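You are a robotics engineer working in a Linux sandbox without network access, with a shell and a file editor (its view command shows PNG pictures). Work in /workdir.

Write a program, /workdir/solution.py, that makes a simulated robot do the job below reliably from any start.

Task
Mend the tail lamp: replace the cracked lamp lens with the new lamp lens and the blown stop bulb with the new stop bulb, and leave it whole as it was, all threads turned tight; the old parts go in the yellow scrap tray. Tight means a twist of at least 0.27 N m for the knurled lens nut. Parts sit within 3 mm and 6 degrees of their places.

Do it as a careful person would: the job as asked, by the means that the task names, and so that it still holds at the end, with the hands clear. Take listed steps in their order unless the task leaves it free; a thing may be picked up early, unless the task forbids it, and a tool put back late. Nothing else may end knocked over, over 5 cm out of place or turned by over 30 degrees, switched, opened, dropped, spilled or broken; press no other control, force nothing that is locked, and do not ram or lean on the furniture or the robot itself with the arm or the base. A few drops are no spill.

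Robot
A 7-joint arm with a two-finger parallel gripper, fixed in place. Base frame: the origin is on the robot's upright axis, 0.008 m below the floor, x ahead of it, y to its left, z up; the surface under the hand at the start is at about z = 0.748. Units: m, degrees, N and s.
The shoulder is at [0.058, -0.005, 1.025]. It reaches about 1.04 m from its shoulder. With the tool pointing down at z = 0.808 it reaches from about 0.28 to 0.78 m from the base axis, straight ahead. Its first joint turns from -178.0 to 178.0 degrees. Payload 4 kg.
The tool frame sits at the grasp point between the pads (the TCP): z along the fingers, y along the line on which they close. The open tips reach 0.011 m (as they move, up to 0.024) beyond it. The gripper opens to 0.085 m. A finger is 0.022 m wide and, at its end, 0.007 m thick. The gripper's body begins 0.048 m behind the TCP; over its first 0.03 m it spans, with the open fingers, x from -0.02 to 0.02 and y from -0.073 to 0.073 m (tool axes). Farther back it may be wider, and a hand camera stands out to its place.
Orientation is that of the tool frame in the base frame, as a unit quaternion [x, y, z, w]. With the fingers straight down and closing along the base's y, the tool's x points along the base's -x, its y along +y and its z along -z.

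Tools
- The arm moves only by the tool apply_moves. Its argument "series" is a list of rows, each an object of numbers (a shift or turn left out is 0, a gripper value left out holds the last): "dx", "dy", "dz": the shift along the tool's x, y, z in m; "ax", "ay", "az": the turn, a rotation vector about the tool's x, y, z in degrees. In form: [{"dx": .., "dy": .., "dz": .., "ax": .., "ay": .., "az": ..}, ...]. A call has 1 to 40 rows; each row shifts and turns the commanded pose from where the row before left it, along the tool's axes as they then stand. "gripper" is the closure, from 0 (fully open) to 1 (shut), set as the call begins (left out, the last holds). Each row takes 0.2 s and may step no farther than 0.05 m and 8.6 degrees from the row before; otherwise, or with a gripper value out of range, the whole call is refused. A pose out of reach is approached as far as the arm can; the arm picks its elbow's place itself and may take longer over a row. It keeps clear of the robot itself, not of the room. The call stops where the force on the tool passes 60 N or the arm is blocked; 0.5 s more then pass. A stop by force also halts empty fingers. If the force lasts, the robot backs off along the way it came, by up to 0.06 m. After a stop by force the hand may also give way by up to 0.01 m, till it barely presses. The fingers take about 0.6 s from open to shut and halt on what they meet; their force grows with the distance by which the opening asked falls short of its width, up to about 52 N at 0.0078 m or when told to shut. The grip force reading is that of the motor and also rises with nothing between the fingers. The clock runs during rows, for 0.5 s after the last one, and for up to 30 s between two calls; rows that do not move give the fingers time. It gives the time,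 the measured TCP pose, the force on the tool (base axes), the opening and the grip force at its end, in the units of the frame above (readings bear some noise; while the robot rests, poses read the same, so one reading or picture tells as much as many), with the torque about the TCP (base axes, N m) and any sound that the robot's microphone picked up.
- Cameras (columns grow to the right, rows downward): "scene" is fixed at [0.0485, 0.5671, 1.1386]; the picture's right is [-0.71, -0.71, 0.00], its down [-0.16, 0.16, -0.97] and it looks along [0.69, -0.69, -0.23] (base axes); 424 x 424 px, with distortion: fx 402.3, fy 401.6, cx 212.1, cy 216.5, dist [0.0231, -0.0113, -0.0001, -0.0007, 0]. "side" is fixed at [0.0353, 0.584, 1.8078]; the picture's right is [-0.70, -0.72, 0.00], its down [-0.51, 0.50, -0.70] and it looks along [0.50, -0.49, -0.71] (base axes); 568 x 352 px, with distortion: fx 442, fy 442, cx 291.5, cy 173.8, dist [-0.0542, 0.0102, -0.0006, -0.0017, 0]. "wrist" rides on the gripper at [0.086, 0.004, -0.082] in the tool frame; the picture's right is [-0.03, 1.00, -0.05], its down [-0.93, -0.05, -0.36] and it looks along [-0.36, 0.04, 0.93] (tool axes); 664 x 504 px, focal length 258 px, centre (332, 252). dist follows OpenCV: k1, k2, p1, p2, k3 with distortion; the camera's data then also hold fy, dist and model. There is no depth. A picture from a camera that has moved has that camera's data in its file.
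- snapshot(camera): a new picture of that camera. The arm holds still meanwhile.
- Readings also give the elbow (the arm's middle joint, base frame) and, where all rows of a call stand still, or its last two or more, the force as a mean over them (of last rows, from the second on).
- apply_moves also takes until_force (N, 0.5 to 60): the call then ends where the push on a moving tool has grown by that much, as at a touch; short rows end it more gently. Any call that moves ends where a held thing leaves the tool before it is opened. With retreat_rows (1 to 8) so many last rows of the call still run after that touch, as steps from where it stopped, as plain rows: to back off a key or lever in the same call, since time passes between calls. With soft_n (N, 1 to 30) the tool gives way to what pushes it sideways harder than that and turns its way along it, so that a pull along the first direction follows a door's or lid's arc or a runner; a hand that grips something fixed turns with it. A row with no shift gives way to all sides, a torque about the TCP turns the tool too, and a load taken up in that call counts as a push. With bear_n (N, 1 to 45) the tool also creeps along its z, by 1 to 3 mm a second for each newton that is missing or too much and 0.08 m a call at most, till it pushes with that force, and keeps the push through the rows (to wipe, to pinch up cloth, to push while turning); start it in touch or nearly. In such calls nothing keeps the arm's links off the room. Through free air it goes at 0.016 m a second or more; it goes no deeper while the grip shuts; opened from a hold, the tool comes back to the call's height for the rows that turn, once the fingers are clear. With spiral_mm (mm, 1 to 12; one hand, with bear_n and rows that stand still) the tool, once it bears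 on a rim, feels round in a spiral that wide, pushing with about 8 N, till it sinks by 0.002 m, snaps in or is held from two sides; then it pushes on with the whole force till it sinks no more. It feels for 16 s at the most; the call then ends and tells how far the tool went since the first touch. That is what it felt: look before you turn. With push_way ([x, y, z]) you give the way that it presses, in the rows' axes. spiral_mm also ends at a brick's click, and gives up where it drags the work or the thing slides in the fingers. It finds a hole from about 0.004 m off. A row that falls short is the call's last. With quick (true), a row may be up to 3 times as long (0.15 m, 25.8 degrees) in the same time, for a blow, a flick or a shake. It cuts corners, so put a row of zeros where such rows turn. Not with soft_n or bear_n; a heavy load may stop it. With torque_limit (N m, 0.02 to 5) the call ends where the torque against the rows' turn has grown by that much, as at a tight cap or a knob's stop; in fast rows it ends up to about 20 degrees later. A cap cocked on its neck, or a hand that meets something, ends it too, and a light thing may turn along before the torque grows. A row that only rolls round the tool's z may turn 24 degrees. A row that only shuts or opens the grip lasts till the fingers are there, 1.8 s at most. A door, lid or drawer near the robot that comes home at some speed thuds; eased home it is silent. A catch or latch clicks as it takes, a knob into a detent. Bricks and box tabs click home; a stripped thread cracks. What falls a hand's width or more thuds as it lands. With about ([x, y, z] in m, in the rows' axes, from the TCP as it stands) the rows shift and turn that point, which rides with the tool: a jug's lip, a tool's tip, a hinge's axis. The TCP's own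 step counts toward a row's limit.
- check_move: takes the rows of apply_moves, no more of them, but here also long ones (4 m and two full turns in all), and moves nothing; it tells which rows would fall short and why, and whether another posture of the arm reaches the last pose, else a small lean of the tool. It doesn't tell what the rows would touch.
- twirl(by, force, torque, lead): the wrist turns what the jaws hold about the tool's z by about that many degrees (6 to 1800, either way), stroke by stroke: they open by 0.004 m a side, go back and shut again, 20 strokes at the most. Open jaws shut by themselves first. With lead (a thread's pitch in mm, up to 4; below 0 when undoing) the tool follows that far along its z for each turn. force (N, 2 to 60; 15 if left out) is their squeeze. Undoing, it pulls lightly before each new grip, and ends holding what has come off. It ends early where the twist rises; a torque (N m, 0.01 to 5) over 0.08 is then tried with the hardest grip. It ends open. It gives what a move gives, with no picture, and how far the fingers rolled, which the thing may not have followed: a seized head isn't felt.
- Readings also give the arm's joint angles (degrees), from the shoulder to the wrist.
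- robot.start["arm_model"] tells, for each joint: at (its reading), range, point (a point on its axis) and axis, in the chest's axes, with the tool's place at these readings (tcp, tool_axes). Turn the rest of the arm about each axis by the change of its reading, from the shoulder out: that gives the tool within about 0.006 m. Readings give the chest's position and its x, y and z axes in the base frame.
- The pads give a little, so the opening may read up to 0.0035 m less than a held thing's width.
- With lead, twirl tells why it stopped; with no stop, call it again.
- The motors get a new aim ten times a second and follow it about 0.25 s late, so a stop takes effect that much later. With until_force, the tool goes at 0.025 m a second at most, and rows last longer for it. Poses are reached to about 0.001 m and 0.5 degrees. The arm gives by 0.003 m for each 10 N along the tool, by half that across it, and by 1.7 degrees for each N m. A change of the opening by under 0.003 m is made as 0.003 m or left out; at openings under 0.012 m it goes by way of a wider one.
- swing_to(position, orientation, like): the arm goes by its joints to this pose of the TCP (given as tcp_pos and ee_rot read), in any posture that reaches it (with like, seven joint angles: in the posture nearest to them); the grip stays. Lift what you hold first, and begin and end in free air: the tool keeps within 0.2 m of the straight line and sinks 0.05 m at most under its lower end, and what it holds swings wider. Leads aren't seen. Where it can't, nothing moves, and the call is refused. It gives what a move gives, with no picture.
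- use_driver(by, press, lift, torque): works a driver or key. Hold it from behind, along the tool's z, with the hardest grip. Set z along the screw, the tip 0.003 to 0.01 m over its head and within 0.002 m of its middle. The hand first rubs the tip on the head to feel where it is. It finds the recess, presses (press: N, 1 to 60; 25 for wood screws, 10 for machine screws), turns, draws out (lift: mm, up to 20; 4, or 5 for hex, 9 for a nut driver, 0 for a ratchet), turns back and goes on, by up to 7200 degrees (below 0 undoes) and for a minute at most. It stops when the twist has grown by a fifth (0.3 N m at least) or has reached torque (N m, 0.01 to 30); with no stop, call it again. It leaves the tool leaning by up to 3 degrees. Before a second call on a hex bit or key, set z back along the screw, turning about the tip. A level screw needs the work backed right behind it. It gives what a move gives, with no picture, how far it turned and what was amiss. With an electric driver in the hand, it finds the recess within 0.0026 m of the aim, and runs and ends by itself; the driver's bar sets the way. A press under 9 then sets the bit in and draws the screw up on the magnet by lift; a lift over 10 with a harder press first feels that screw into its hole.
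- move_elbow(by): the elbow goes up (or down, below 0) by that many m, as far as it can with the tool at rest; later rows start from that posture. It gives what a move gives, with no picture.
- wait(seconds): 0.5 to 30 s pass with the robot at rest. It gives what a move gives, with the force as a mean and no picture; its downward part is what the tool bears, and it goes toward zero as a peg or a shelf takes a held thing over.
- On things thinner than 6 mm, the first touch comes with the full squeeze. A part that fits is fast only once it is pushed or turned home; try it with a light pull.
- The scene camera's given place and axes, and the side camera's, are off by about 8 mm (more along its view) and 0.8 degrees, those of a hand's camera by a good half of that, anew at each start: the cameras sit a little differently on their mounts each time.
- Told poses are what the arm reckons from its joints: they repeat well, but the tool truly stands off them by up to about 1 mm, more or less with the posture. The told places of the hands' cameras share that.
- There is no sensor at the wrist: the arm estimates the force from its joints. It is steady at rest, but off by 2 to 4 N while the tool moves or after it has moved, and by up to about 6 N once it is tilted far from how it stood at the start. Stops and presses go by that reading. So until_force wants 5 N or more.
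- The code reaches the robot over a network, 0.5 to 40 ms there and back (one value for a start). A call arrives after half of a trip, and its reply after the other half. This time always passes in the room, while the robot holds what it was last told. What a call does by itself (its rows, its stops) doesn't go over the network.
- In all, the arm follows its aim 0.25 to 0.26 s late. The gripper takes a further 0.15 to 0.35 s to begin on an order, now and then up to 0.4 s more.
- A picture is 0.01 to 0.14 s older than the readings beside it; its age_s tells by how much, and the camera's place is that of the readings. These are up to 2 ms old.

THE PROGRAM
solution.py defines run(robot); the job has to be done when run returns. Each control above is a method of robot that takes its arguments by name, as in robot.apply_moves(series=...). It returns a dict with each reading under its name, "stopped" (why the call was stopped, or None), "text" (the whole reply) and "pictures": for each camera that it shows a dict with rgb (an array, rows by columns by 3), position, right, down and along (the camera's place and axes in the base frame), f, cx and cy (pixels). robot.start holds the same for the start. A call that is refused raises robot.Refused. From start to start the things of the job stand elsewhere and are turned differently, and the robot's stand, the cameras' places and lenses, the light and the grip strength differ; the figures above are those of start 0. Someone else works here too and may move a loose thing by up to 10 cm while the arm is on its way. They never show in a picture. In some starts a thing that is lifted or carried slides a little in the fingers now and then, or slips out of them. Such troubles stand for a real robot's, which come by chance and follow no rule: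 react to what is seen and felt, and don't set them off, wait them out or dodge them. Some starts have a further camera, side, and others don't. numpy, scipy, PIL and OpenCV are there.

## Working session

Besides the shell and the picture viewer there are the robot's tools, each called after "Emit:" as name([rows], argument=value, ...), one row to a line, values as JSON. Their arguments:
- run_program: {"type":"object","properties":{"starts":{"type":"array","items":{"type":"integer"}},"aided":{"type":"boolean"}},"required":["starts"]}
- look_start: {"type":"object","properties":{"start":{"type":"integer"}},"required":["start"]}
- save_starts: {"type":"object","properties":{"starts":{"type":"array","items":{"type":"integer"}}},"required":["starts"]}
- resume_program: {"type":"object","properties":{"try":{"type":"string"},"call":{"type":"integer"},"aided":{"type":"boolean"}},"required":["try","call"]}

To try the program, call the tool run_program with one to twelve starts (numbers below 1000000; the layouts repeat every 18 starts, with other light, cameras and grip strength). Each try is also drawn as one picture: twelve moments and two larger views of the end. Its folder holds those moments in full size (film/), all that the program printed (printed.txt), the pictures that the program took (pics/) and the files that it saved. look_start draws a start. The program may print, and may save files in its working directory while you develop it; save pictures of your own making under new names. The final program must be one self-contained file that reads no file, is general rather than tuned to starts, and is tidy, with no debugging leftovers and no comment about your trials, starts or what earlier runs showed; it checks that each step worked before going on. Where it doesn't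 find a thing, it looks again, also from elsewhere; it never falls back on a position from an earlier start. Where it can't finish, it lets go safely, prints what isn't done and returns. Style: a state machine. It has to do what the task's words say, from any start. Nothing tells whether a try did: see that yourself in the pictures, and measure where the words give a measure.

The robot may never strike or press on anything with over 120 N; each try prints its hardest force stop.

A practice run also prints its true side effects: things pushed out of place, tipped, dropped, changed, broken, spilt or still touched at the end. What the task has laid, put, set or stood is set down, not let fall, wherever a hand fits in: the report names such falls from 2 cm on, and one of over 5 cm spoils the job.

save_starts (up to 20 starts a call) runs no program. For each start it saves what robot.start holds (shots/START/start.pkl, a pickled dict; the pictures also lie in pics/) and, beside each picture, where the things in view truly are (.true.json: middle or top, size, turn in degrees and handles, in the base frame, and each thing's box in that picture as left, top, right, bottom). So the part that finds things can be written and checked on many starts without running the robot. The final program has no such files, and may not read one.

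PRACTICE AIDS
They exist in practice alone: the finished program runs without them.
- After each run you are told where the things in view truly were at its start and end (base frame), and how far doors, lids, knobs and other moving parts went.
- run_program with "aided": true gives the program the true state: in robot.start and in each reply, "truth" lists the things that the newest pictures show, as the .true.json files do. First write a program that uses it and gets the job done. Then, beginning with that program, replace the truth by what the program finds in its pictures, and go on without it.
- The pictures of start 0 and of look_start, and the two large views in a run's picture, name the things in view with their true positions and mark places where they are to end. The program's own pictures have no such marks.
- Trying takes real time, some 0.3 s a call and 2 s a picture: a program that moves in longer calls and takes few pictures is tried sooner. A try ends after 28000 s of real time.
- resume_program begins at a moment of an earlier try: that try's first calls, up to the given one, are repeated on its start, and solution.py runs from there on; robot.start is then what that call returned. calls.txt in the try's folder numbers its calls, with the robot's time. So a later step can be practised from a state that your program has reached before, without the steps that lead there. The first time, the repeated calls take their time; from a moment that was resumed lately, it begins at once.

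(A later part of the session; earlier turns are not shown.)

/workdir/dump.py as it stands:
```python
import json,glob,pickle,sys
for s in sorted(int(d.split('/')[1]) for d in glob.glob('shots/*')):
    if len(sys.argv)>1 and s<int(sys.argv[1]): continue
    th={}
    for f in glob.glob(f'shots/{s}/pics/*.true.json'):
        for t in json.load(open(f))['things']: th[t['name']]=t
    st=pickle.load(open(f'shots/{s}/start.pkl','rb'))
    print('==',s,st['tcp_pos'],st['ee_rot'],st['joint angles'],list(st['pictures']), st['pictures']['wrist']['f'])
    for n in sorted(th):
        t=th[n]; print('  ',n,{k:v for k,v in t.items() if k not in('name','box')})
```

View /workdir/pics/sc.png

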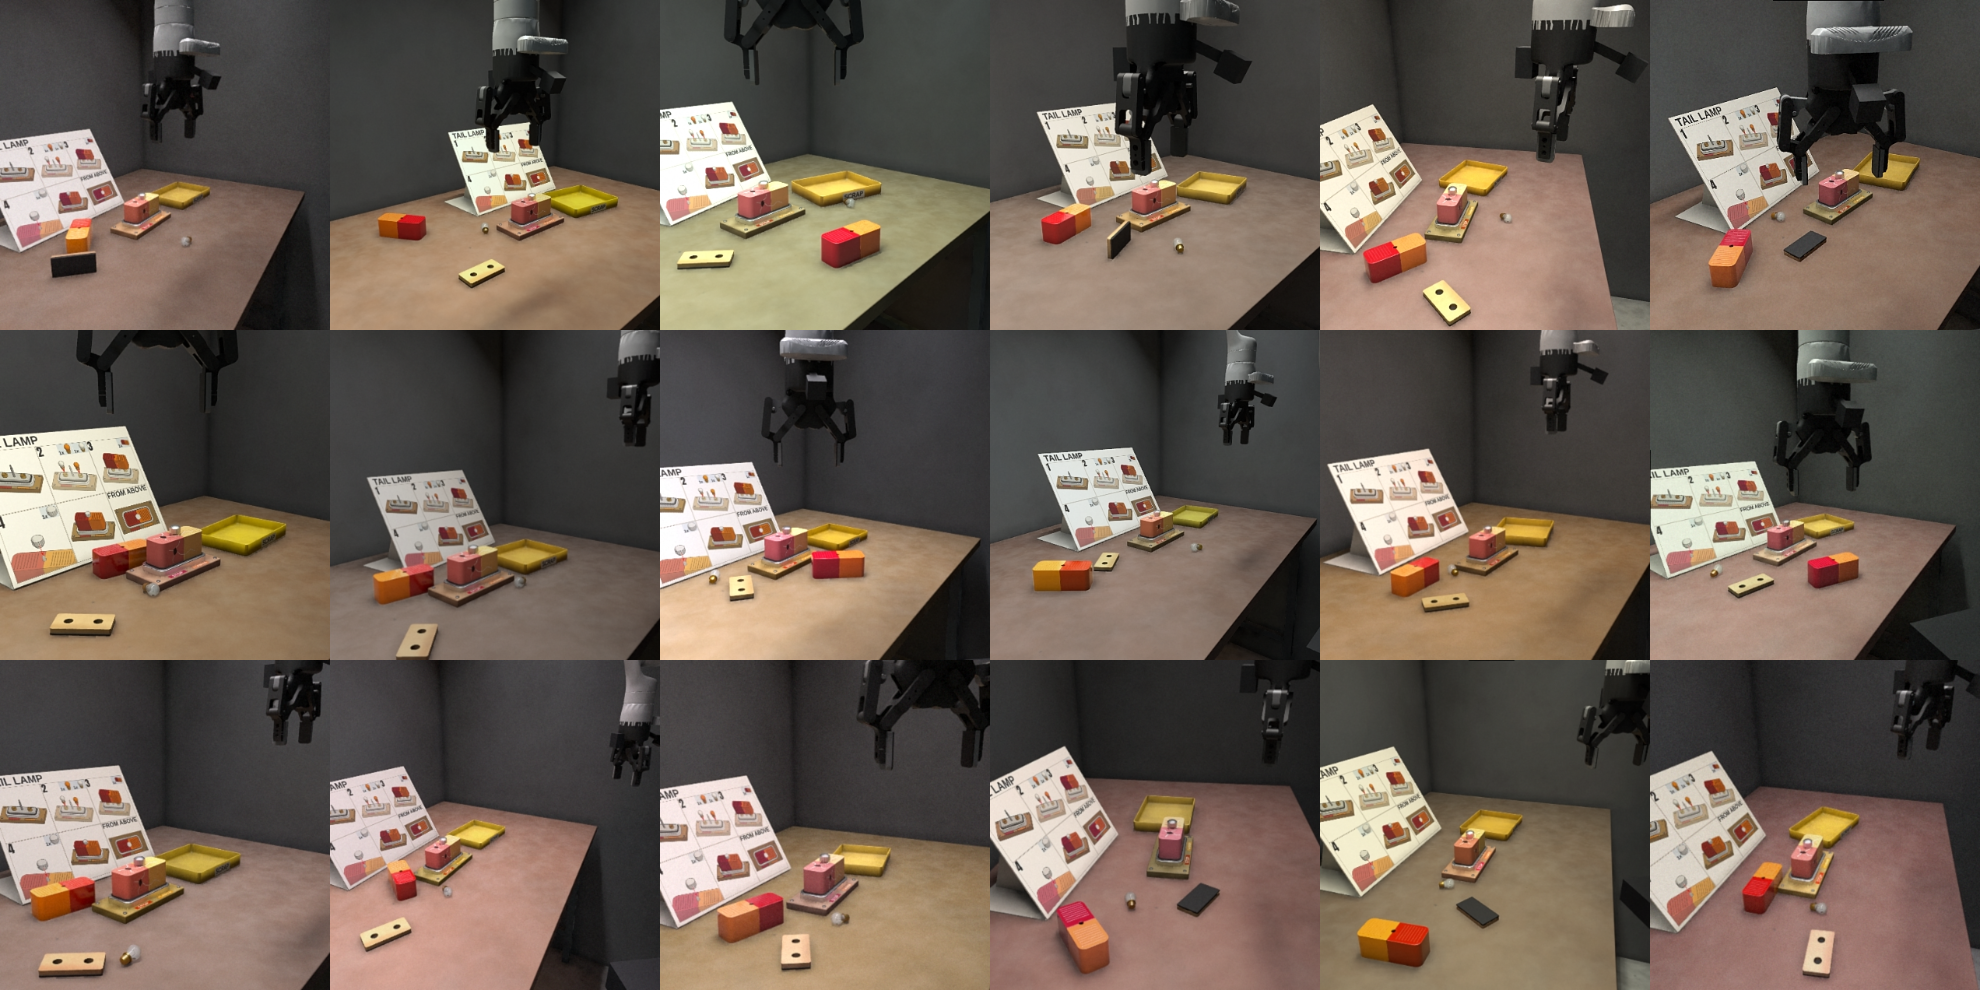

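View /workdir/pics/si.png

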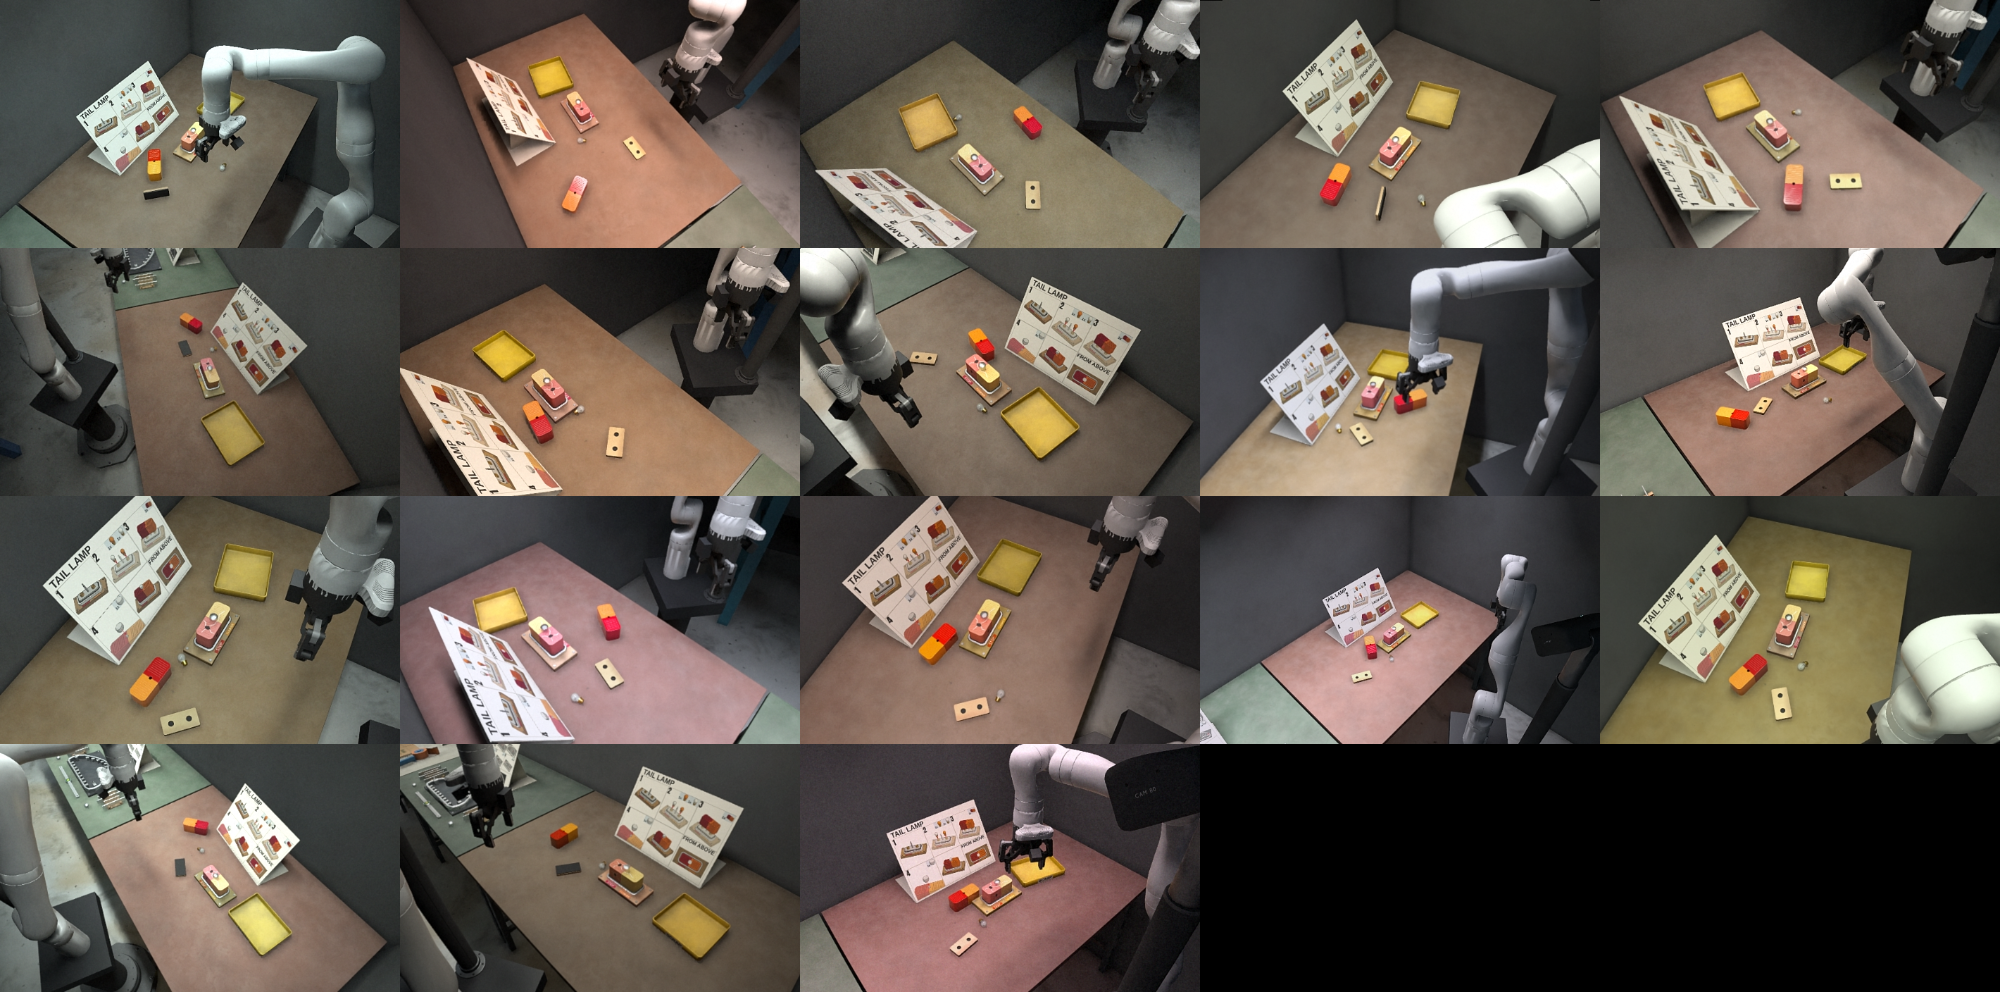

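Emit:
save_starts(starts=[18,19,20,21,22,23,24,25,26,27,28,29,30,31,32,33,34,35,36,37])

```text
shots/18: start.pkl, pics/000_scene.true.json, pics/000_wrist.true.json, pics/000_side.true.json
shots/19: start.pkl, pics/000_scene.true.json, pics/000_wrist.true.json, pics/000_side.true.json
shots/20: start.pkl, pics/000_scene.true.json, pics/000_wrist.true.json, pics/000_side.true.json
shots/21: start.pkl, pics/000_scene.true.json, pics/000_wrist.true.json, pics/000_side.true.json
shots/22: start.pkl, pics/000_scene.true.json, pics/000_wrist.true.json, pics/000_side.true.json
shots/23: start.pkl, pics/000_scene.true.json, pics/000_wrist.true.json, pics/000_side.true.json
shots/24: start.pkl, pics/000_scene.true.json, pics/000_wrist.true.json, pics/000_side.true.json
shots/25: start.pkl, pics/000_scene.true.json, pics/000_wrist.true.json, pics/000_side.true.json
shots/26: start.pkl, pics/000_scene.true.json, pics/000_wrist.true.json, pics/000_side.true.json
shots/27: start.pkl, pics/000_scene.true.json, pics/000_wrist.true.json, pics/000_side.true.json
shots/28: start.pkl, pics/000_scene.true.json, pics/000_wrist.true.json, pics/000_side.true.json
shots/29: start.pkl, pics/000_scene.true.json, pics/000_wrist.true.json, pics/000_side.true.json
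shots/30: start.pkl, pics/000_scene.true.json, pics/000_wrist.true.json, pics/000_side.true.json
shots/31: start.pkl, pics/000_scene.true.json, pics/000_wrist.true.json, pics/000_side.true.json
shots/32: start.pkl, pics/000_scene.true.json, pics/000_wrist.true.json, pics/000_side.true.json
shots/33: start.pkl, pics/000_scene.true.json, pics/000_wrist.true.json, pics/000_side.true.json
shots/34: start.pkl, pics/000_scene.true.json, pics/000_wrist.true.json, pics/000_side.true.json
shots/35: start.pkl, pics/000_scene.true.json, pics/000_wrist.true.json, pics/000_side.true.json
shots/36: start.pkl, pics/000_scene.true.json, pics/000_wrist.true.json, pics/000_side.true.json
shots/37: start.pkl, pics/000_scene.true.json, pics/000_wrist.true.json, pics/000_side.true.json
```

```bash
cd /workdir; python3 dump.py 18 | cut -c1-150 | sed -e "s/'foot.*//" | head -42;  python3 dump.py 36 | cut -c1-150 | sed -e "s/'foot.*//"
```

```text
== 18 [0.3684, -0.2747, 1.0265] [0.0, 1.0, 0.0, 0.0] [-34.0, 15.5, 10.3, 92.1, -2.8, 72.7, -135.2] ['scene', 'wrist', 'side'] 263.0
   cracked lamp lens {'centre': [0.713, -0.003, 0.806], 'size': [0.125, 0.051, 0.05], 'yaw': -76.0, 'tilt': 0, 
   knurled lens nut {'centre': [0.713, -0.003, 0.84], 'size': [0.024, 0.024, 0.018], 'yaw': -76.0, 'tilt': 0, 
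   new lamp lens {'centre': [0.73, 0.198, 0.773], 'size': [0.125, 0.051, 0.05], 'yaw': 142.0, 'tilt': 0, 
   new stop bulb {'centre': [0.536, 0.0, 0.759], 'size': [0.024, 0.024, 0.038], 'yaw': -139.0, 'tilt': 81, 
   yellow scrap tray {'top': [0.796, -0.263, 0.753], 'size': [0.197, 0.145], 'yaw': -80.0}
== 19 [0.3799, -0.2591, 1.1317] [0.0, 1.0, 0.0, 0.001] [-20.9, 13.6, 24.7, 76.1, -5.6, 91.5, -135.1] ['scene', 'wrist', 'side'] 280.2
   cracked lamp lens {'centre': [0.659, -0.078, 0.803], 'size': [0.122, 0.05, 0.049], 'yaw': -87.0, 'tilt': 0, 
   knurled lens nut {'centre': [0.659, -0.078, 0.837], 'size': [0.023, 0.023, 0.018], 'yaw': -87.0, 'tilt': 0, 
   new lamp lens {'centre': [0.835, 0.233, 0.771], 'size': [0.122, 0.05, 0.049], 'yaw': 38.0, 'tilt': 0, 
   new stop bulb {'centre': [0.713, 0.044, 0.757], 'size': [0.023, 0.023, 0.037], 'yaw': 91.0, 'tilt': 81, 
   yellow scrap tray {'top': [0.687, -0.323, 0.751], 'size': [0.186, 0.159], 'yaw': -95.0}
== 20 [0.2667, 0.4084, 1.0259] [0.0, 1.0, 0.0, 0.0] [61.1, 21.6, -2.7, 83.4, 1.0, 75.1, 116.1] ['scene', 'wrist', 'side'] 258.4
   bulb holder block {'centre': [0.365, 0.537, 0.749], 'size': [0.093, 0.046, 0.012], 'yaw': -88.0, 'tilt': 0, 
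   cracked lamp lens {'centre': [0.561, 0.457, 0.799], 'size': [0.122, 0.05, 0.049], 'yaw': -41.0, 'tilt': 0, 
   knurled lens nut {'centre': [0.561, 0.457, 0.833], 'size': [0.023, 0.023, 0.018], 'yaw': -41.0, 'tilt': 0, 
   new lamp lens {'centre': [0.391, 0.265, 0.768], 'size': [0.122, 0.05, 0.049], 'yaw': -51.0, 'tilt': 0, 
   new stop bulb {'centre': [0.658, 0.249, 0.753], 'size': [0.023, 0.023, 0.037], 'yaw': -26.0, 'tilt': 81, 
   yellow scrap tray {'top': [0.771, 0.28, 0.748], 'size': [0.199, 0.157], 'yaw': -57.0}
== 21 [0.46, -0.0109, 1.0741] [0.001, 1.0, 0.0, 0.001] [125.4, -42.6, 80.3, 88.8, 42.3, 97.3, 138.2] ['scene', 'wrist', 'side'] 249.7
   bulb holder block {'centre': [0.655, 0.041, 0.754], 'size': [0.094, 0.047, 0.012], 'yaw': -80.0, 'tilt': 90, 
   cracked lamp lens {'centre': [0.679, -0.151, 0.787], 'size': [0.124, 0.051, 0.05], 'yaw': -104.0, 'tilt': 0, 
   knurled lens nut {'centre': [0.679, -0.151, 0.821], 'size': [0.023, 0.023, 0.018], 'yaw': -104.0, 'tilt': 0, 
   new lamp lens {'centre': [0.811, 0.03, 0.755], 'size': [0.124, 0.051, 0.05], 'yaw': -90.0, 'tilt': 0, 
   new stop bulb {'centre': [0.534, -0.02, 0.74], 'size': [0.023, 0.023, 0.038], 'yaw': -159.0, 'tilt': 82, 
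   yellow scrap tray {'top': [0.618, -0.407, 0.735], 'size': [0.177, 0.156], 'yaw': -89.0}
== 22 [0.4589, 0.0327, 1.063] [-0.001, 1.0, 0.0, 0.001] [-44.0, 42.4, -94.8, 87.3, 42.4, 95.1, 132.4] ['scene', 'wrist', 'side'] 274.5
   bulb holder block {'centre': [0.598, 0.196, 0.755], 'size': [0.096, 0.048, 0.013], 'yaw': -28.0, 'tilt': 0, 
   cracked lamp lens {'centre': [0.723, -0.072, 0.807], 'size': [0.127, 0.052, 0.051], 'yaw': -78.0, 'tilt': 0, 
   knurled lens nut {'centre': [0.723, -0.072, 0.842], 'size': [0.024, 0.024, 0.019], 'yaw': -78.0, 'tilt': 0, 
   new lamp lens {'centre': [0.751, 0.141, 0.775], 'size': [0.127, 0.052, 0.051], 'yaw': -122.0, 'tilt': 0, 
   new stop bulb {'centre': [0.594, -0.13, 0.76], 'size': [0.024, 0.024, 0.039], 'yaw': -87.0, 'tilt': 81, 
   yellow scrap tray {'top': [0.779, -0.333, 0.753], 'size': [0.19, 0.161], 'yaw': -91.0}
== 23 [0.4291, 0.1659, 1.1148] [0.0, 1.0, 0.0, 0.001] [-1.3, 15.3, -34.5, 78.8, 8.6, 88.4, 147.5] ['scene', 'wrist', 'side'] 251.9
   cracked lamp lens {'centre': [0.622, 0.306, 0.8], 'size': [0.128, 0.052, 0.051], 'yaw': -52.0, 'tilt': 0, 
   knurled lens nut {'centre': [0.622, 0.306, 0.835], 'size': [0.024, 0.024, 0.019], 'yaw': -52.0, 'tilt': 0, 
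   new lamp lens {'centre': [0.418, 0.59, 0.767], 'size': [0.128, 0.052, 0.051], 'yaw': 162.0, 'tilt': 0, 
   new stop bulb {'centre': [0.587, 0.482, 0.752], 'size': [0.024, 0.024, 0.039], 'yaw': -10.0, 'tilt': 81, 
   yellow scrap tray {'top': [0.796, 0.099, 0.745], 'size': [0.205, 0.162], 'yaw': -38.0}
== 24 [0.4563, -0.0548, 1.0568] [-0.001, 1.0, 0.0, 0.001] [119.4, -45.1, 79.3, 91.5, 44.5, 96.4, 142.0] ['scene', 'wrist', 'side'] 297.8
   cracked lamp lens {'centre': [0.674, 0.226, 0.795], 'size': [0.129, 0.053, 0.052], 'yaw': -52.0, 'tilt': 0, 
   knurled lens nut {'centre': [0.674, 0.226, 0.83], 'size': [0.025, 0.025, 0.019], 'yaw': -52.0, 'tilt': 0, 
== 36 [0.4668, -0.2795, 1.0524] [-0.003, 1.0, -0.002, 0.001] [-22.1, 25.9, 20.5, 72.8, -8.8, 82.6, -137.9] ['scene', 'wrist', 'side'] 248.8
   cracked lamp lens {'centre': [0.713, -0.002, 0.806], 'size': [0.125, 0.051, 0.05], 'yaw': -76.0, 'tilt': 0, 
   knurled lens nut {'centre': [0.713, -0.002, 0.84], 'size': [0.024, 0.024, 0.018], 'yaw': -76.0, 'tilt': 0, 
   new lamp lens {'centre': [0.73, 0.198, 0.773], 'size': [0.125, 0.051, 0.05], 'yaw': 142.0, 'tilt': 0, 
   new stop bulb {'centre': [0.536, -0.002, 0.759], 'size': [0.024, 0.024, 0.038], 'yaw': -139.0, 'tilt': 81, 
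   yellow scrap tray {'centre': [0.796, -0.263, 0.764], 'size': [0.207, 0.155, 0.031], 'yaw': -80.0, 'tilt': 0, 
== 37 [0.4577, 0.0476, 1.0325] [-0.001, 1.0, 0.0, 0.0] [-36.9, 25.4, -64.1, 91.9, 23.2, 77.5, 149.9] ['scene', 'wrist', 'side'] 273.1
   bulb holder block {'centre': [0.54, 0.179, 0.753], 'size': [0.093, 0.046, 0.012], 'yaw': -87.0, 'tilt': 0, 
   cracked lamp lens {'centre': [0.659, -0.078, 0.803], 'size': [0.122, 0.05, 0.049], 'yaw': -87.0, 'tilt': 0, 
   knurled lens nut {'centre': [0.659, -0.078, 0.837], 'size': [0.023, 0.023, 0.018], 'yaw': -87.0, 'tilt': 0, 
   new lamp lens {'centre': [0.835, 0.233, 0.771], 'size': [0.122, 0.05, 0.049], 'yaw': 38.0, 'tilt': 0, 
   new stop bulb {'centre': [0.714, 0.046, 0.757], 'size': [0.023, 0.023, 0.037], 'yaw': 91.0, 'tilt': 81, 
   yellow scrap tray {'top': [0.687, -0.323, 0.751], 'size': [0.186, 0.159], 'yaw': -95.0}
```

```bash
mkdir -p /workdir/dev; cd /workdir; cat > dev/xlib.py <<'E'
import numpy as np, pickle, time, cv2
from scipy.spatial.transform import Rotation as Rot
np.set_printoptions(precision=4, suppress=True, linewidth=200)
Z = np.array([0,0,1.])
def unit(v):
    v=np.asarray(v,float); return v/np.linalg.norm(v)
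def heading(a):
    a=np.radians(a); return np.array([np.cos(a),np.sin(a),0.])
def down(yaw, pitch=0., roll=0.):
    """camera side is behind (opposite to heading yaw); pitch>0 points the fingers along the heading"""
    R=Rot.from_euler('z',yaw,degrees=True).as_matrix()@np.diag([-1.,1,-1])
    return R@Rot.from_euler('y',-pitch,degrees=True).as_matrix()@Rot.from_euler('x',roll,degrees=True).as_matrix()
class X:
    def __init__(s, robot):
        s.r=robot; s.n=0; s.truth={}
        s.note(robot.start); s.sync()
    def note(s,rep,show=False):
        s.last=rep
        s.p=np.array(rep['tcp_pos']); s.R=Rot.from_quat(rep['ee_rot']).as_matrix()
        tr=rep.get('truth')
        if tr:
            for t in (tr['things'] if isinstance(tr,dict) else tr): s.truth[t['name']]=t
        if show: print(rep['text'])
        return rep
    def sync(s):
        s.cp=s.p.copy(); s.cR=s.R.copy()
    def brief(s,tag=''):
        r=s.last
        extra=[l for l in r['text'].split('\n') if l.split(':')[0] not in ('t','tcp_pos','ee_rot','force','ft_torque','grip_width','grasp_force','joint angles','elbow','chest position','chest axes')]
        print(tag,'t',r['t'],'p',r['tcp_pos'],'err',(s.p-s.cp)*1000,Rot.from_matrix(s.R@s.cR.T).as_rotvec(degrees=True).round(2),'F',r['force'],'T',r['ft_torque'],'w',r['grip_width'],r['grasp_force'],'q',r['joint angles'],r['stopped'],extra)
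    def rows(s,p,R,step=0.04,turn=8.,n=None):
        rv=Rot.from_matrix(s.cR.T@R).as_rotvec(degrees=True)
        d=np.asarray(p)-s.cp
        n=n or max(1,int(np.ceil(max(np.linalg.norm(d)/step,np.linalg.norm(rv)/turn))))
        out=[]; Rk=s.cR; dR=Rot.from_rotvec(rv/n,degrees=True).as_matrix()
        for k in range(n):
            l=Rk.T@d/n
            out.append(dict(zip(('dx','dy','dz','ax','ay','az'),map(float,(*l,*(rv/n))))))
            Rk=Rk@dR
        return out
    def go(s,p=None,R=None,step=0.04,turn=8.,n=None,grip=None,tag='go',still=0,**kw):
        p=s.cp if p is None else np.asarray(p,float); R=s.cR if R is None else R
        rows=s.rows(p,R,step,turn,n)+[{'dx':0.}]*still
        if grip is not None: rows[0]['gripper']=float(grip)
        for i in range(0,len(rows),40):
            rep=s.note(s.r.apply_moves(series=rows[i:i+40],**kw))
            if rep['stopped']: break
        s.cp=p.copy(); s.cR=R.copy()
        s.brief(tag)
        if rep['stopped'] or kw.get('bear_n') or kw.get('soft_n'): s.sync()
        return rep
    def grip(s,width,n=1):
        rep=s.note(s.r.apply_moves(series=[{'gripper':float(np.clip(1-width/0.085,0,1))}]+[{'dx':0.}]*(n-1))); s.brief('grip %.4f'%width); return rep
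    def swing(s,p,R,like=None):
        kw={} if like is None else {'like':[float(a) for a in like]}
        rep=s.note(s.r.swing_to(position=[float(a) for a in p],orientation=[float(a) for a in Rot.from_matrix(R).as_quat()],**kw))
        s.cp=np.array(p,float); s.cR=R; s.brief('swing'); return rep
    def snap(s,name,cam='wrist'):
        rep=s.r.snapshot(camera=cam)
        tr=rep.get('truth')
        if tr:
            for t in (tr['things'] if isinstance(tr,dict) else tr): s.truth[t['name']]=t
        pic=dict(rep['pictures'][cam]); pic['tcp']=s.p; pic['R']=s.R; pic['truth']=dict(s.truth); pic['w']=s.last['grip_width']
        pickle.dump(pic,open(f'x_{name}.pkl','wb'))
        cv2.imwrite(f'x_{name}.png',pic['rgb'][...,::-1])
        return pic
E
cat > dev/e1.py <<'E'
def run(robot):
    x=X(robot)
    print(robot.start.get('truth')); print([a for a in dir(robot) if not a.startswith('_')])
    T=x.truth
    nut=np.array(T['knurled lens nut']['centre']); yaw=T['knurled lens nut']['yaw']+90
    f=heading(yaw)
    x.swing(nut-0.12*f+0.2*Z,down(yaw+0,30),like=[0,20,0,80,0,60,160])
    r=x.go(nut-0.03*f+0.2*Z,down(yaw,40)); print(r.keys(), r['pictures'].keys()); print(r['text'])
    x.snap('leaf0')
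    x.go(nut+0.06*f+0.19*Z,down(yaw,40)); x.snap('leaf1')
    x.go(nut+0.0*f+0.10*Z,down(yaw,0)); x.snap('lamp0')
    x.go(nut+0.0*f+0.04*Z,down(yaw,0)); x.snap('lamp1')
    x.go(nut+0.0*f+0.12*Z,down(yaw,0))
    b=np.array(T['new stop bulb']['centre'])
    x.go(b+0.15*Z,down(yaw,0)); x.snap('bulb0')
    x.go(b+0.04*Z,down(yaw,0)); x.snap('bulb1')
    x.go(b+0.18*Z,down(yaw,0))
    for w in (0.06,0.04,0.03,0.02,0.01,0): 
        x.grip(w); x.snap('g%d'%(w*1000))
    x.grip(0.085)
    l=np.array(T['new lamp lens']['centre'])
    x.go(l+0.18*Z,down(yaw+20,0))
    x.go(l+0.08*Z,down(yaw+20,0)); x.snap('lens0')
    x.go(l+0.18*Z,down(yaw+20,0))
    r=robot.snapshot(camera='scene'); print(r.keys(), r['text'])
    print(robot.check_move(series=[{'dx':-0.3}]))
E
cat dev/xlib.py dev/e1.py > solution.py
```

```text
(no output)
```

Emit:
run_program(starts=[0], aided=true)

```text
start 0: the program crashed; ended at 15 s after 16 calls; force stops 0; side effects: none; picture: runs/003_start0/film.png
truly, at the start (base frame, m): new lamp lens middle [0.73, 0.198, 0.773], turned 142.0 degrees; new stop bulb middle [0.535, -0.002, 0.759], turned -139.0 degrees; knurled lens nut middle [0.713, -0.003, 0.84], turned -76.0 degrees; cracked lamp lens middle [0.713, -0.003, 0.806], turned -76.0 degrees; yellow scrap tray top [0.796, -0.263, 0.753], turned -80.0 degrees; bulb holder block middle [0.62, 0.277, 0.772], turned -122.0 degrees
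truly, at the end (base frame, m): new lamp lens middle [0.73, 0.198, 0.773], turned 142.0 degrees; new stop bulb middle [0.535, -0.002, 0.759], turned -139.0 degrees; knurled lens nut middle [0.713, -0.003, 0.84], turned -76.0 degrees; cracked lamp lens middle [0.713, -0.003, 0.806], turned -76.0 degrees; yellow scrap tray top [0.796, -0.263, 0.753], turned -80.0 degrees; bulb holder block middle [0.62, 0.277, 0.772], turned -122.0 degrees; yellow scrap tray middle [0.796, -0.263, 0.764], turned -80.0 degrees; leaflet middle [0.941, 0.146, 0.88], turned -76.0 degrees
2, 0.42] w 0.0851 0.0 q [-34.5, 45.8, -60.7, 77.1, 50.6, 40.3, 162.6] None ["joints allow a turn about the tool's z of: [360.0, -20.0]"]
go t 6.7 p [0.7125, -0.0027, 0.9409] err [-0.5  0.3  0.9] [0.   0.   0.14] F [-0.9, -0.4, 1.5] T [0.12, -0.14, 0.04] w 0.0851 0.0 q [-15.3, 63.2, -61.7, 39.2, 52.0, 94.7, 175.5] None ["joints allow a turn about the tool's z of: [360.0, 0.0]"]
go t 7.7 p [0.7126, -0.0025, 0.8792] err [-0.4  0.5 -0.8] [-0.14  0.21  0.14] F [0.6, -0.8, 1.0] T [0.01, 0.2, 0.13] w 0.0851 0.0 q [-17.2, 66.2, -60.1, 46.3, 52.6, 87.3, 172.5] None ["joints allow a turn about the tool's z of: [360.0, 0.0]"]
go t 8.7 p [0.7124, -0.0024, 0.9602] err [-0.6  0.6  0.2] [0.   0.   0.14] F [-0.5, 0.0, -1.0] T [-0.03, -0.02, 0.12] w 0.0851 0.0 q [-14.8, 64.0, -68.2, 36.0, 57.7, 99.2, 175.4] None ["joints allow a turn about the tool's z of: [360.0, 0.0]"]
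go t 11.0 p [0.5352, -0.0019, 0.9092] err [0.2 0.1 0.2] [-0.01  0.11  0.01] F [0.0, 0.2, 0.3] T [-0.11, 0.02, -0.05] w 0.0851 0.1 q [-38.7, 53.4, -75.5, 91.1, 52.7, 77.8, 150.6] None ["joints allow a turn about the tool's z of: [360.0, -30.0]"]
go t 12.9 p [0.5348, -0.0028, 0.7997] err [-0.2 -0.8  0.7] [0.   0.   0.01] F [-0.5, 0.5, 0.8] T [-0.17, -0.05, 0.09] w 0.0851 0.0 q [-36.6, 61.9, -67.7, 97.9, 62.7, 66.7, 144.1] None ["joints allow a turn about the tool's z of: [360.0, -40.0]"]
go t 14.9 p [0.5353, -0.0024, 0.9385] err [ 0.3 -0.4 -0.5] [0.   0.   0.01] F [0.1, 0.1, 0.7] T [-0.18, 0.03, 0.06] w 0.0851 0.1 q [-39.0, 51.3, -77.0, 88.4, 50.4, 80.9, 152.4] None ["joints allow a turn about the tool's z of: [360.0, -30.0]"]
Traceback (most recent call last):
  File "solution.py", line 85, in run
    x.grip(w); x.snap('g%d'%(w*1000))
    ~~~~~~^^^
  File "solution.py", line 53, in grip
    rep=s.note(s.r.apply_moves(series=[{'gripper':float(np.clip(1-width/0.085,0,1))}]+[{'dx':0.}]*(n-1))); s.brief('grip %.4f'%width); return rep
               ~~~~~~~~~~~~~~~^^^^^^^^^^^^^^^^^^^^^^^^^^^^^^^^^^^^^^^^^^^^^^^^^^^^^^^^^^^^^^^^^^^^^^^^^^
Refused: a row must be an object with the names that the interface gives
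```

```bash
cd /workdir/runs/003_start0; ls . pics film; head -c 5000 printed.txt; cat calls.txt | cut -c1-200
```

```text
.:
calls.txt
film
film.png
pics
printed.txt
solution.py
x_bulb0.pkl
x_bulb0.png
x_bulb1.pkl
x_bulb1.png
x_lamp0.pkl
x_lamp0.png
x_lamp1.pkl
x_lamp1.png
x_leaf0.pkl
x_leaf0.png
x_leaf1.pkl
x_leaf1.png

film:
00_0s.png
01_0s.png
02_5s.png
03_5s.png
04_5s.png
05_5s.png
06_11s.png
07_11s.png
08_11s.png
09_11s.png
10_15s.png
11_15s.png

pics:
000_scene.json
000_scene.png
000_side.json
000_side.png
000_wrist.json
000_wrist.png
003_wrist.json
003_wrist.png
006_wrist.json
006_wrist.png
008_wrist.json
008_wrist.png
010_wrist.json
010_wrist.png
014_wrist.json
014_wrist.png
016_wrist.json
016_wrist.png
[{'name': 'new lamp lens', 'centre': [0.73, 0.198, 0.773], 'size': [0.125, 0.051, 0.05], 'yaw': 142.0, 'tilt': 0, 'foot_top_z': [0.748, 0.799]}, {'name': 'new stop bulb', 'centre': [0.535, -0.002, 0.759], 'size': [0.024, 0.024, 0.038], 'yaw': -139.0, 'tilt': 81, 'foot_top_z': [0.741, 0.776]}, {'name': 'knurled lens nut', 'centre': [0.713, -0.003, 0.84], 'size': [0.024, 0.024, 0.018], 'yaw': -76.0, 'tilt': 0, 'foot_top_z': [0.831, 0.849]}, {'name': 'cracked lamp lens', 'centre': [0.713, -0.003, 0.806], 'size': [0.125, 0.051, 0.05], 'yaw': -76.0, 'tilt': 0, 'foot_top_z': [0.781, 0.831]}, {'name': 'yellow scrap tray', 'top': [0.796, -0.263, 0.753], 'size': [0.197, 0.145], 'yaw': -80.0}, {'name': 'bulb holder block', 'centre': [0.62, 0.277, 0.772], 'size': [0.095, 0.047, 0.012], 'yaw': -122.0, 'tilt': 90, 'foot_top_z': [0.748, 0.796]}]
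['Refused', 'start']
swing t 2.6 p [0.5964, -0.0323, 1.0405] err [-0.1645 -0.2694  0.5   ] [-0.16  0.09 -0.12] F [-0.7, 0.7, 0.7] T [-0.02, -0.03, 0.0] w 0.0851 0.1 q [-56.6, 29.3, -69.6, 97.5, 32.5, 43.9, 172.8] None []
go t 3.7 p [0.6847, -0.01, 1.04] err [0.8089 0.2577 0.    ] [0.21 0.2  0.14] F [-0.3, 0.2, 1.8] T [-0.21, 0.15, 0.17] w 0.0851 0.1 q [-48.0, 37.3, -66.8, 93.2, 47.6, 34.8, 161.4] None ["joints allow a turn about the tool's z of: [360.0, -30.0]"]
dict_keys(['stopped', 'text', 't', 'tcp_pos', 'ee_rot', 'force', 'ft_torque', 'grip_width', 'grasp_force', 'joint angles', 'elbow', "joints allow a turn about the tool's z of", 'chest position', 'chest axes', 'truth', 'pictures']) dict_keys([])
t: 3.7
tcp_pos: [0.6847, -0.01, 1.04]
ee_rot: [-0.115, 0.933, 0.044, 0.338]
force: [-0.3, 0.2, 1.8]
ft_torque: [-0.21, 0.15, 0.17]
grip_width: 0.0851
grasp_force: 0.1
joint angles: [-48.0, 37.3, -66.8, 93.2, 47.6, 34.8, 161.4]
elbow: [0.221, -0.192, 1.3631]
joints allow a turn about the tool's z of: [360.0, -30.0]
chest position: [-0.0001, -0.0, 1.0248]
chest axes: [[1.0, 0.0, 0.0001], [0.0, 1.0, 0.0], [-0.0001, 0.0, 1.0]]
go t 5.0 p [0.771, 0.0117, 1.03] err [-0.2177  0.1847  0.    ] [0.22 0.09 0.14] F [-0.7, -1.4, 2.0] T [-0.1, 0.02, 0.42] w 0.0851 0.0 q [-34.5, 45.8, -60.7, 77.1, 50.6, 40.3, 162.6] None ["joints allow a turn about the tool's z of: [360.0, -20.0]"]
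go t 6.7 p [0.7125, -0.0027, 0.9409] err [-0.5  0.3  0.9] [0.   0.   0.14] F [-0.9, -0.4, 1.5] T [0.12, -0.14, 0.04] w 0.0851 0.0 q [-15.3, 63.2, -61.7, 39.2, 52.0, 94.7, 175.5] None ["joints allow a turn about the tool's z of: [360.0, 0.0]"]
go t 7.7 p [0.7126, -0.0025, 0.8792] err [-0.4  0.5 -0.8] [-0.14  0.21  0.14] F [0.6, -0.8, 1.0] T [0.01, 0.2, 0.13] w 0.0851 0.0 q [-17.2, 66.2, -60.1, 46.3, 52.6, 87.3, 172.5] None ["joints allow a turn about the tool's z of: [360.0, 0.0]"]
go t 8.7 p [0.7124, -0.0024, 0.9602] err [-0.6  0.6  0.2] [0.   0.   0.14] F [-0.5, 0.0, -1.0] T [-0.03, -0.02, 0.12] w 0.0851 0.0 q [-14.8, 64.0, -68.2, 36.0, 57.7, 99.2, 175.4] None ["joints allow a turn about the tool's z of: [360.0, 0.0]"]
go t 11.0 p [0.5352, -0.0019, 0.9092] err [0.2 0.1 0.2] [-0.01  0.11  0.01] F [0.0, 0.2, 0.3] T [-0.11, 0.02, -0.05] w 0.0851 0.1 q [-38.7, 53.4, -75.5, 91.1, 52.7, 77.8, 150.6] None ["joints allow a turn about the tool's z of: [360.0, -30.0]"]
go t 12.9 p [0.5348, -0.0028, 0.7997] err [-0.2 -0.8  0.7] [0.   0.   0.01] F [-0.5, 0.5, 0.8] T [-0.17, -0.05, 0.09] w 0.0851 0.0 q [-36.6, 61.9, -67.7, 97.9, 62.7, 66.7, 144.1] None ["joints allow a turn about the tool's z of: [360.0, -40.0]"]
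go t 14.9 p [0.5353, -0.0024, 0.9385] err [ 0.3 -0.4 -0.5] [0.   0.   0.01] F [0.1, 0.1, 0.7] T [-0.18, 0.03, 0.06] w 0.0851 0.1 q [-39.0, 51.3, -77.0, 88.4, 50.4, 80.9, 152.4] None ["joints allow a turn about the tool's z of: [360.0, -30.0]"]
Traceback (most recent call last):
  File "solution.py", line 85, in run
    x.grip(w); x.snap('g%d'%(w*1000))
    ~~~~~~^^^
  File "solution.py", line 53, in grip
    rep=s.note(s.r.apply_moves(series=[{'gripper':float(np.clip(1-width/0.085,0,1))}]+[{'dx':0.}]*(n-1))); s.brief('grip %.4f'%width); return rep
               ~~~~~~~~~~~~~~~^^^^^^^^^^^^^^^^^^^^^^^^^^^^^^^^^^^^^^^^^^^^^^^^^^^^^^^^^^^^^^^^^^^^^^^^^^
Refused: a row must be an object with the names that the interface gives
1 2.6 s swing_to
2 3.7 s apply_moves
3 3.8 s snapshot
4 5.0 s apply_moves
5 5.0 s snapshot
6 6.7 s apply_moves
7 6.8 s snapshot
8 7.7 s apply_moves
9 7.7 s snapshot
10 8.7 s apply_moves
11 11.0 s apply_moves
12 11.0 s snapshot
13 12.9 s apply_moves
14 12.9 s snapshot
15 14.9 s apply_moves
```

```bash
cd /workdir; cat > dev/mont.py <<'E'
import sys,cv2,numpy as np
# usage: mont.py out cols scale [crop x0,y0,x1,y1|-] files...
out,cols,sc,crop=sys.argv[1],int(sys.argv[2]),float(sys.argv[3]),sys.argv[4]
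ims=[]
for f in sys.argv[5:]:
    i=cv2.imread(f)
    if crop!='-':
        a,b,c,d=map(int,crop.split(',')); i=i[b:d,a:c]
    i=cv2.resize(i,None,fx=sc,fy=sc,interpolation=cv2.INTER_CUBIC if sc>1 else cv2.INTER_AREA)
    if ims and i.shape!=ims[0].shape: i=cv2.resize(i,ims[0].shape[1::-1])
    cv2.putText(i,'/'.join(f.split('/')[-2:]).replace('.png','').replace('_start','_'),(3,12),0,0.42,(0,255,0),1)
    ims.append(i)
while len(ims)%cols: ims.append(np.zeros_like(ims[0]))
cv2.imwrite('/workdir/pics/'+out+'.png',np.vstack([np.hstack(ims[k:k+cols]) for k in range(0,len(ims),cols)]))
E
cd runs/003_start0; python3 ../../dev/mont.py a 2 1.5 - x_leaf0.png x_leaf1.png x_lamp0.png x_lamp1.png;  python3 ../../dev/mont.py b 1 4 250,220,420,340 x_bulb1.png
```

```text
(no output)
```

View /workdir/pics/a.png

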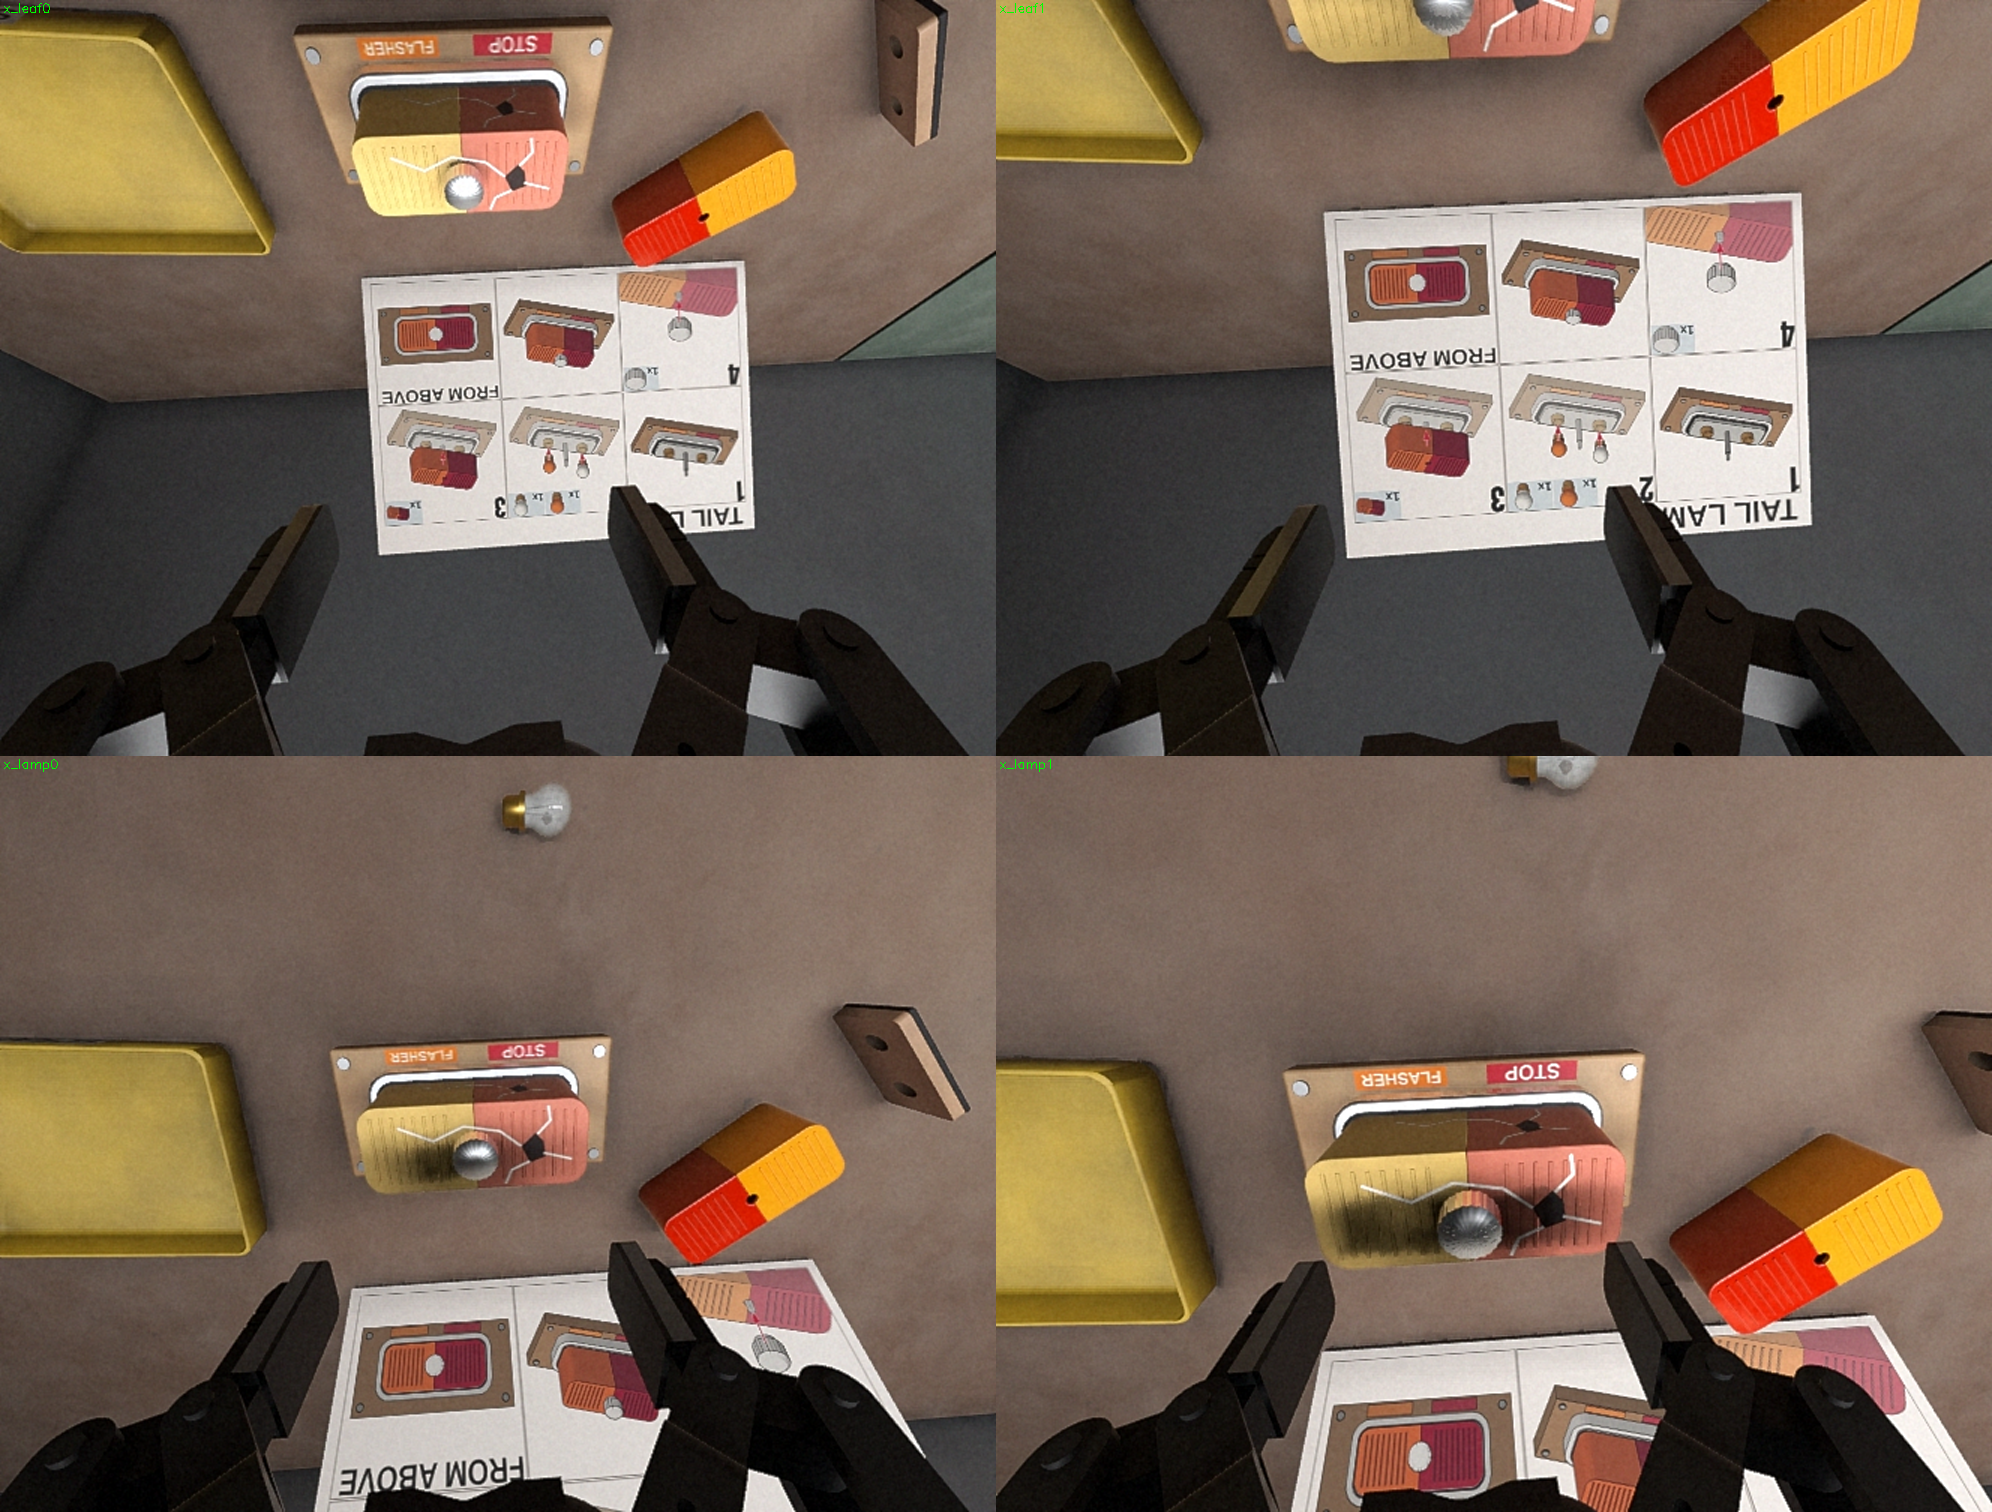

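View /workdir/pics/b.png

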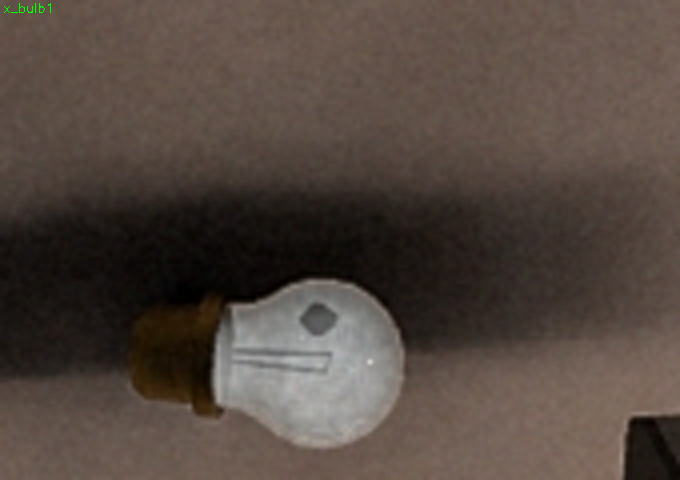

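```bash
cd /workdir; python3 - <<'E'
s=open('dev/xlib.py').read()
s=s.replace("if grip is not None: rows[0]['gripper']=float(grip)","if grip is not None: kw['gripper']=float(np.clip(1-grip/0.085,0,1))")
s=s.replace("series=[{'gripper':float(np.clip(1-width/0.085,0,1))}]+[{'dx':0.}]*(n-1))","series=[{'dx':0.}]*n,gripper=float(np.clip(1-width/0.085,0,1)))")
s=s.replace("'chest axes')]","'chest axes',\"joints allow a turn about the tool's z of\")]")
s=s.replace("(s.p-s.cp)*1000,","((s.p-s.cp)*1000).round(1),")
open('dev/xlib.py','w').write(s)
E
cat > dev/e2.py <<'E'
def run(robot):
    x=X(robot)
    T=x.truth
    nut=np.array(T['knurled lens nut']['centre']); yaw=T['knurled lens nut']['yaw']+90
    top=T['knurled lens nut']['foot_top_z'][0]; table=T['new lamp lens']['foot_top_z'][0]
    f=heading(yaw); l=heading(yaw+90); c=np.r_[nut[:2],0]
    x.swing(nut+0.15*Z,down(yaw-90),like=[0,50,0,50,0,80,104])
    x.snap('a0')
    for w in (0.06,0.04,0.03,0.02,0.01,0): 
        x.grip(w); x.snap('g%d'%(w*1000))
    x.grip(0.045)
    x.go(c+(top+0.06)*Z); x.snap('a1')
    x.go(c+(top+0.028)*Z,step=0.01); x.snap('a2')
    for k in range(3):
        r=x.note(robot.twirl(by=-1800,force=30,lead=-1.5),True); x.sync(); x.snap('t%d'%k); print(T['knurled lens nut'])
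        if r['grip_width']<0.026: break
    x.go(x.cp+0.05*Z); x.snap('a3'); x.snap('a3s','scene'); print(T['knurled lens nut'])
E
cat dev/xlib.py dev/e2.py > solution.py
```

```text
(no output)
```

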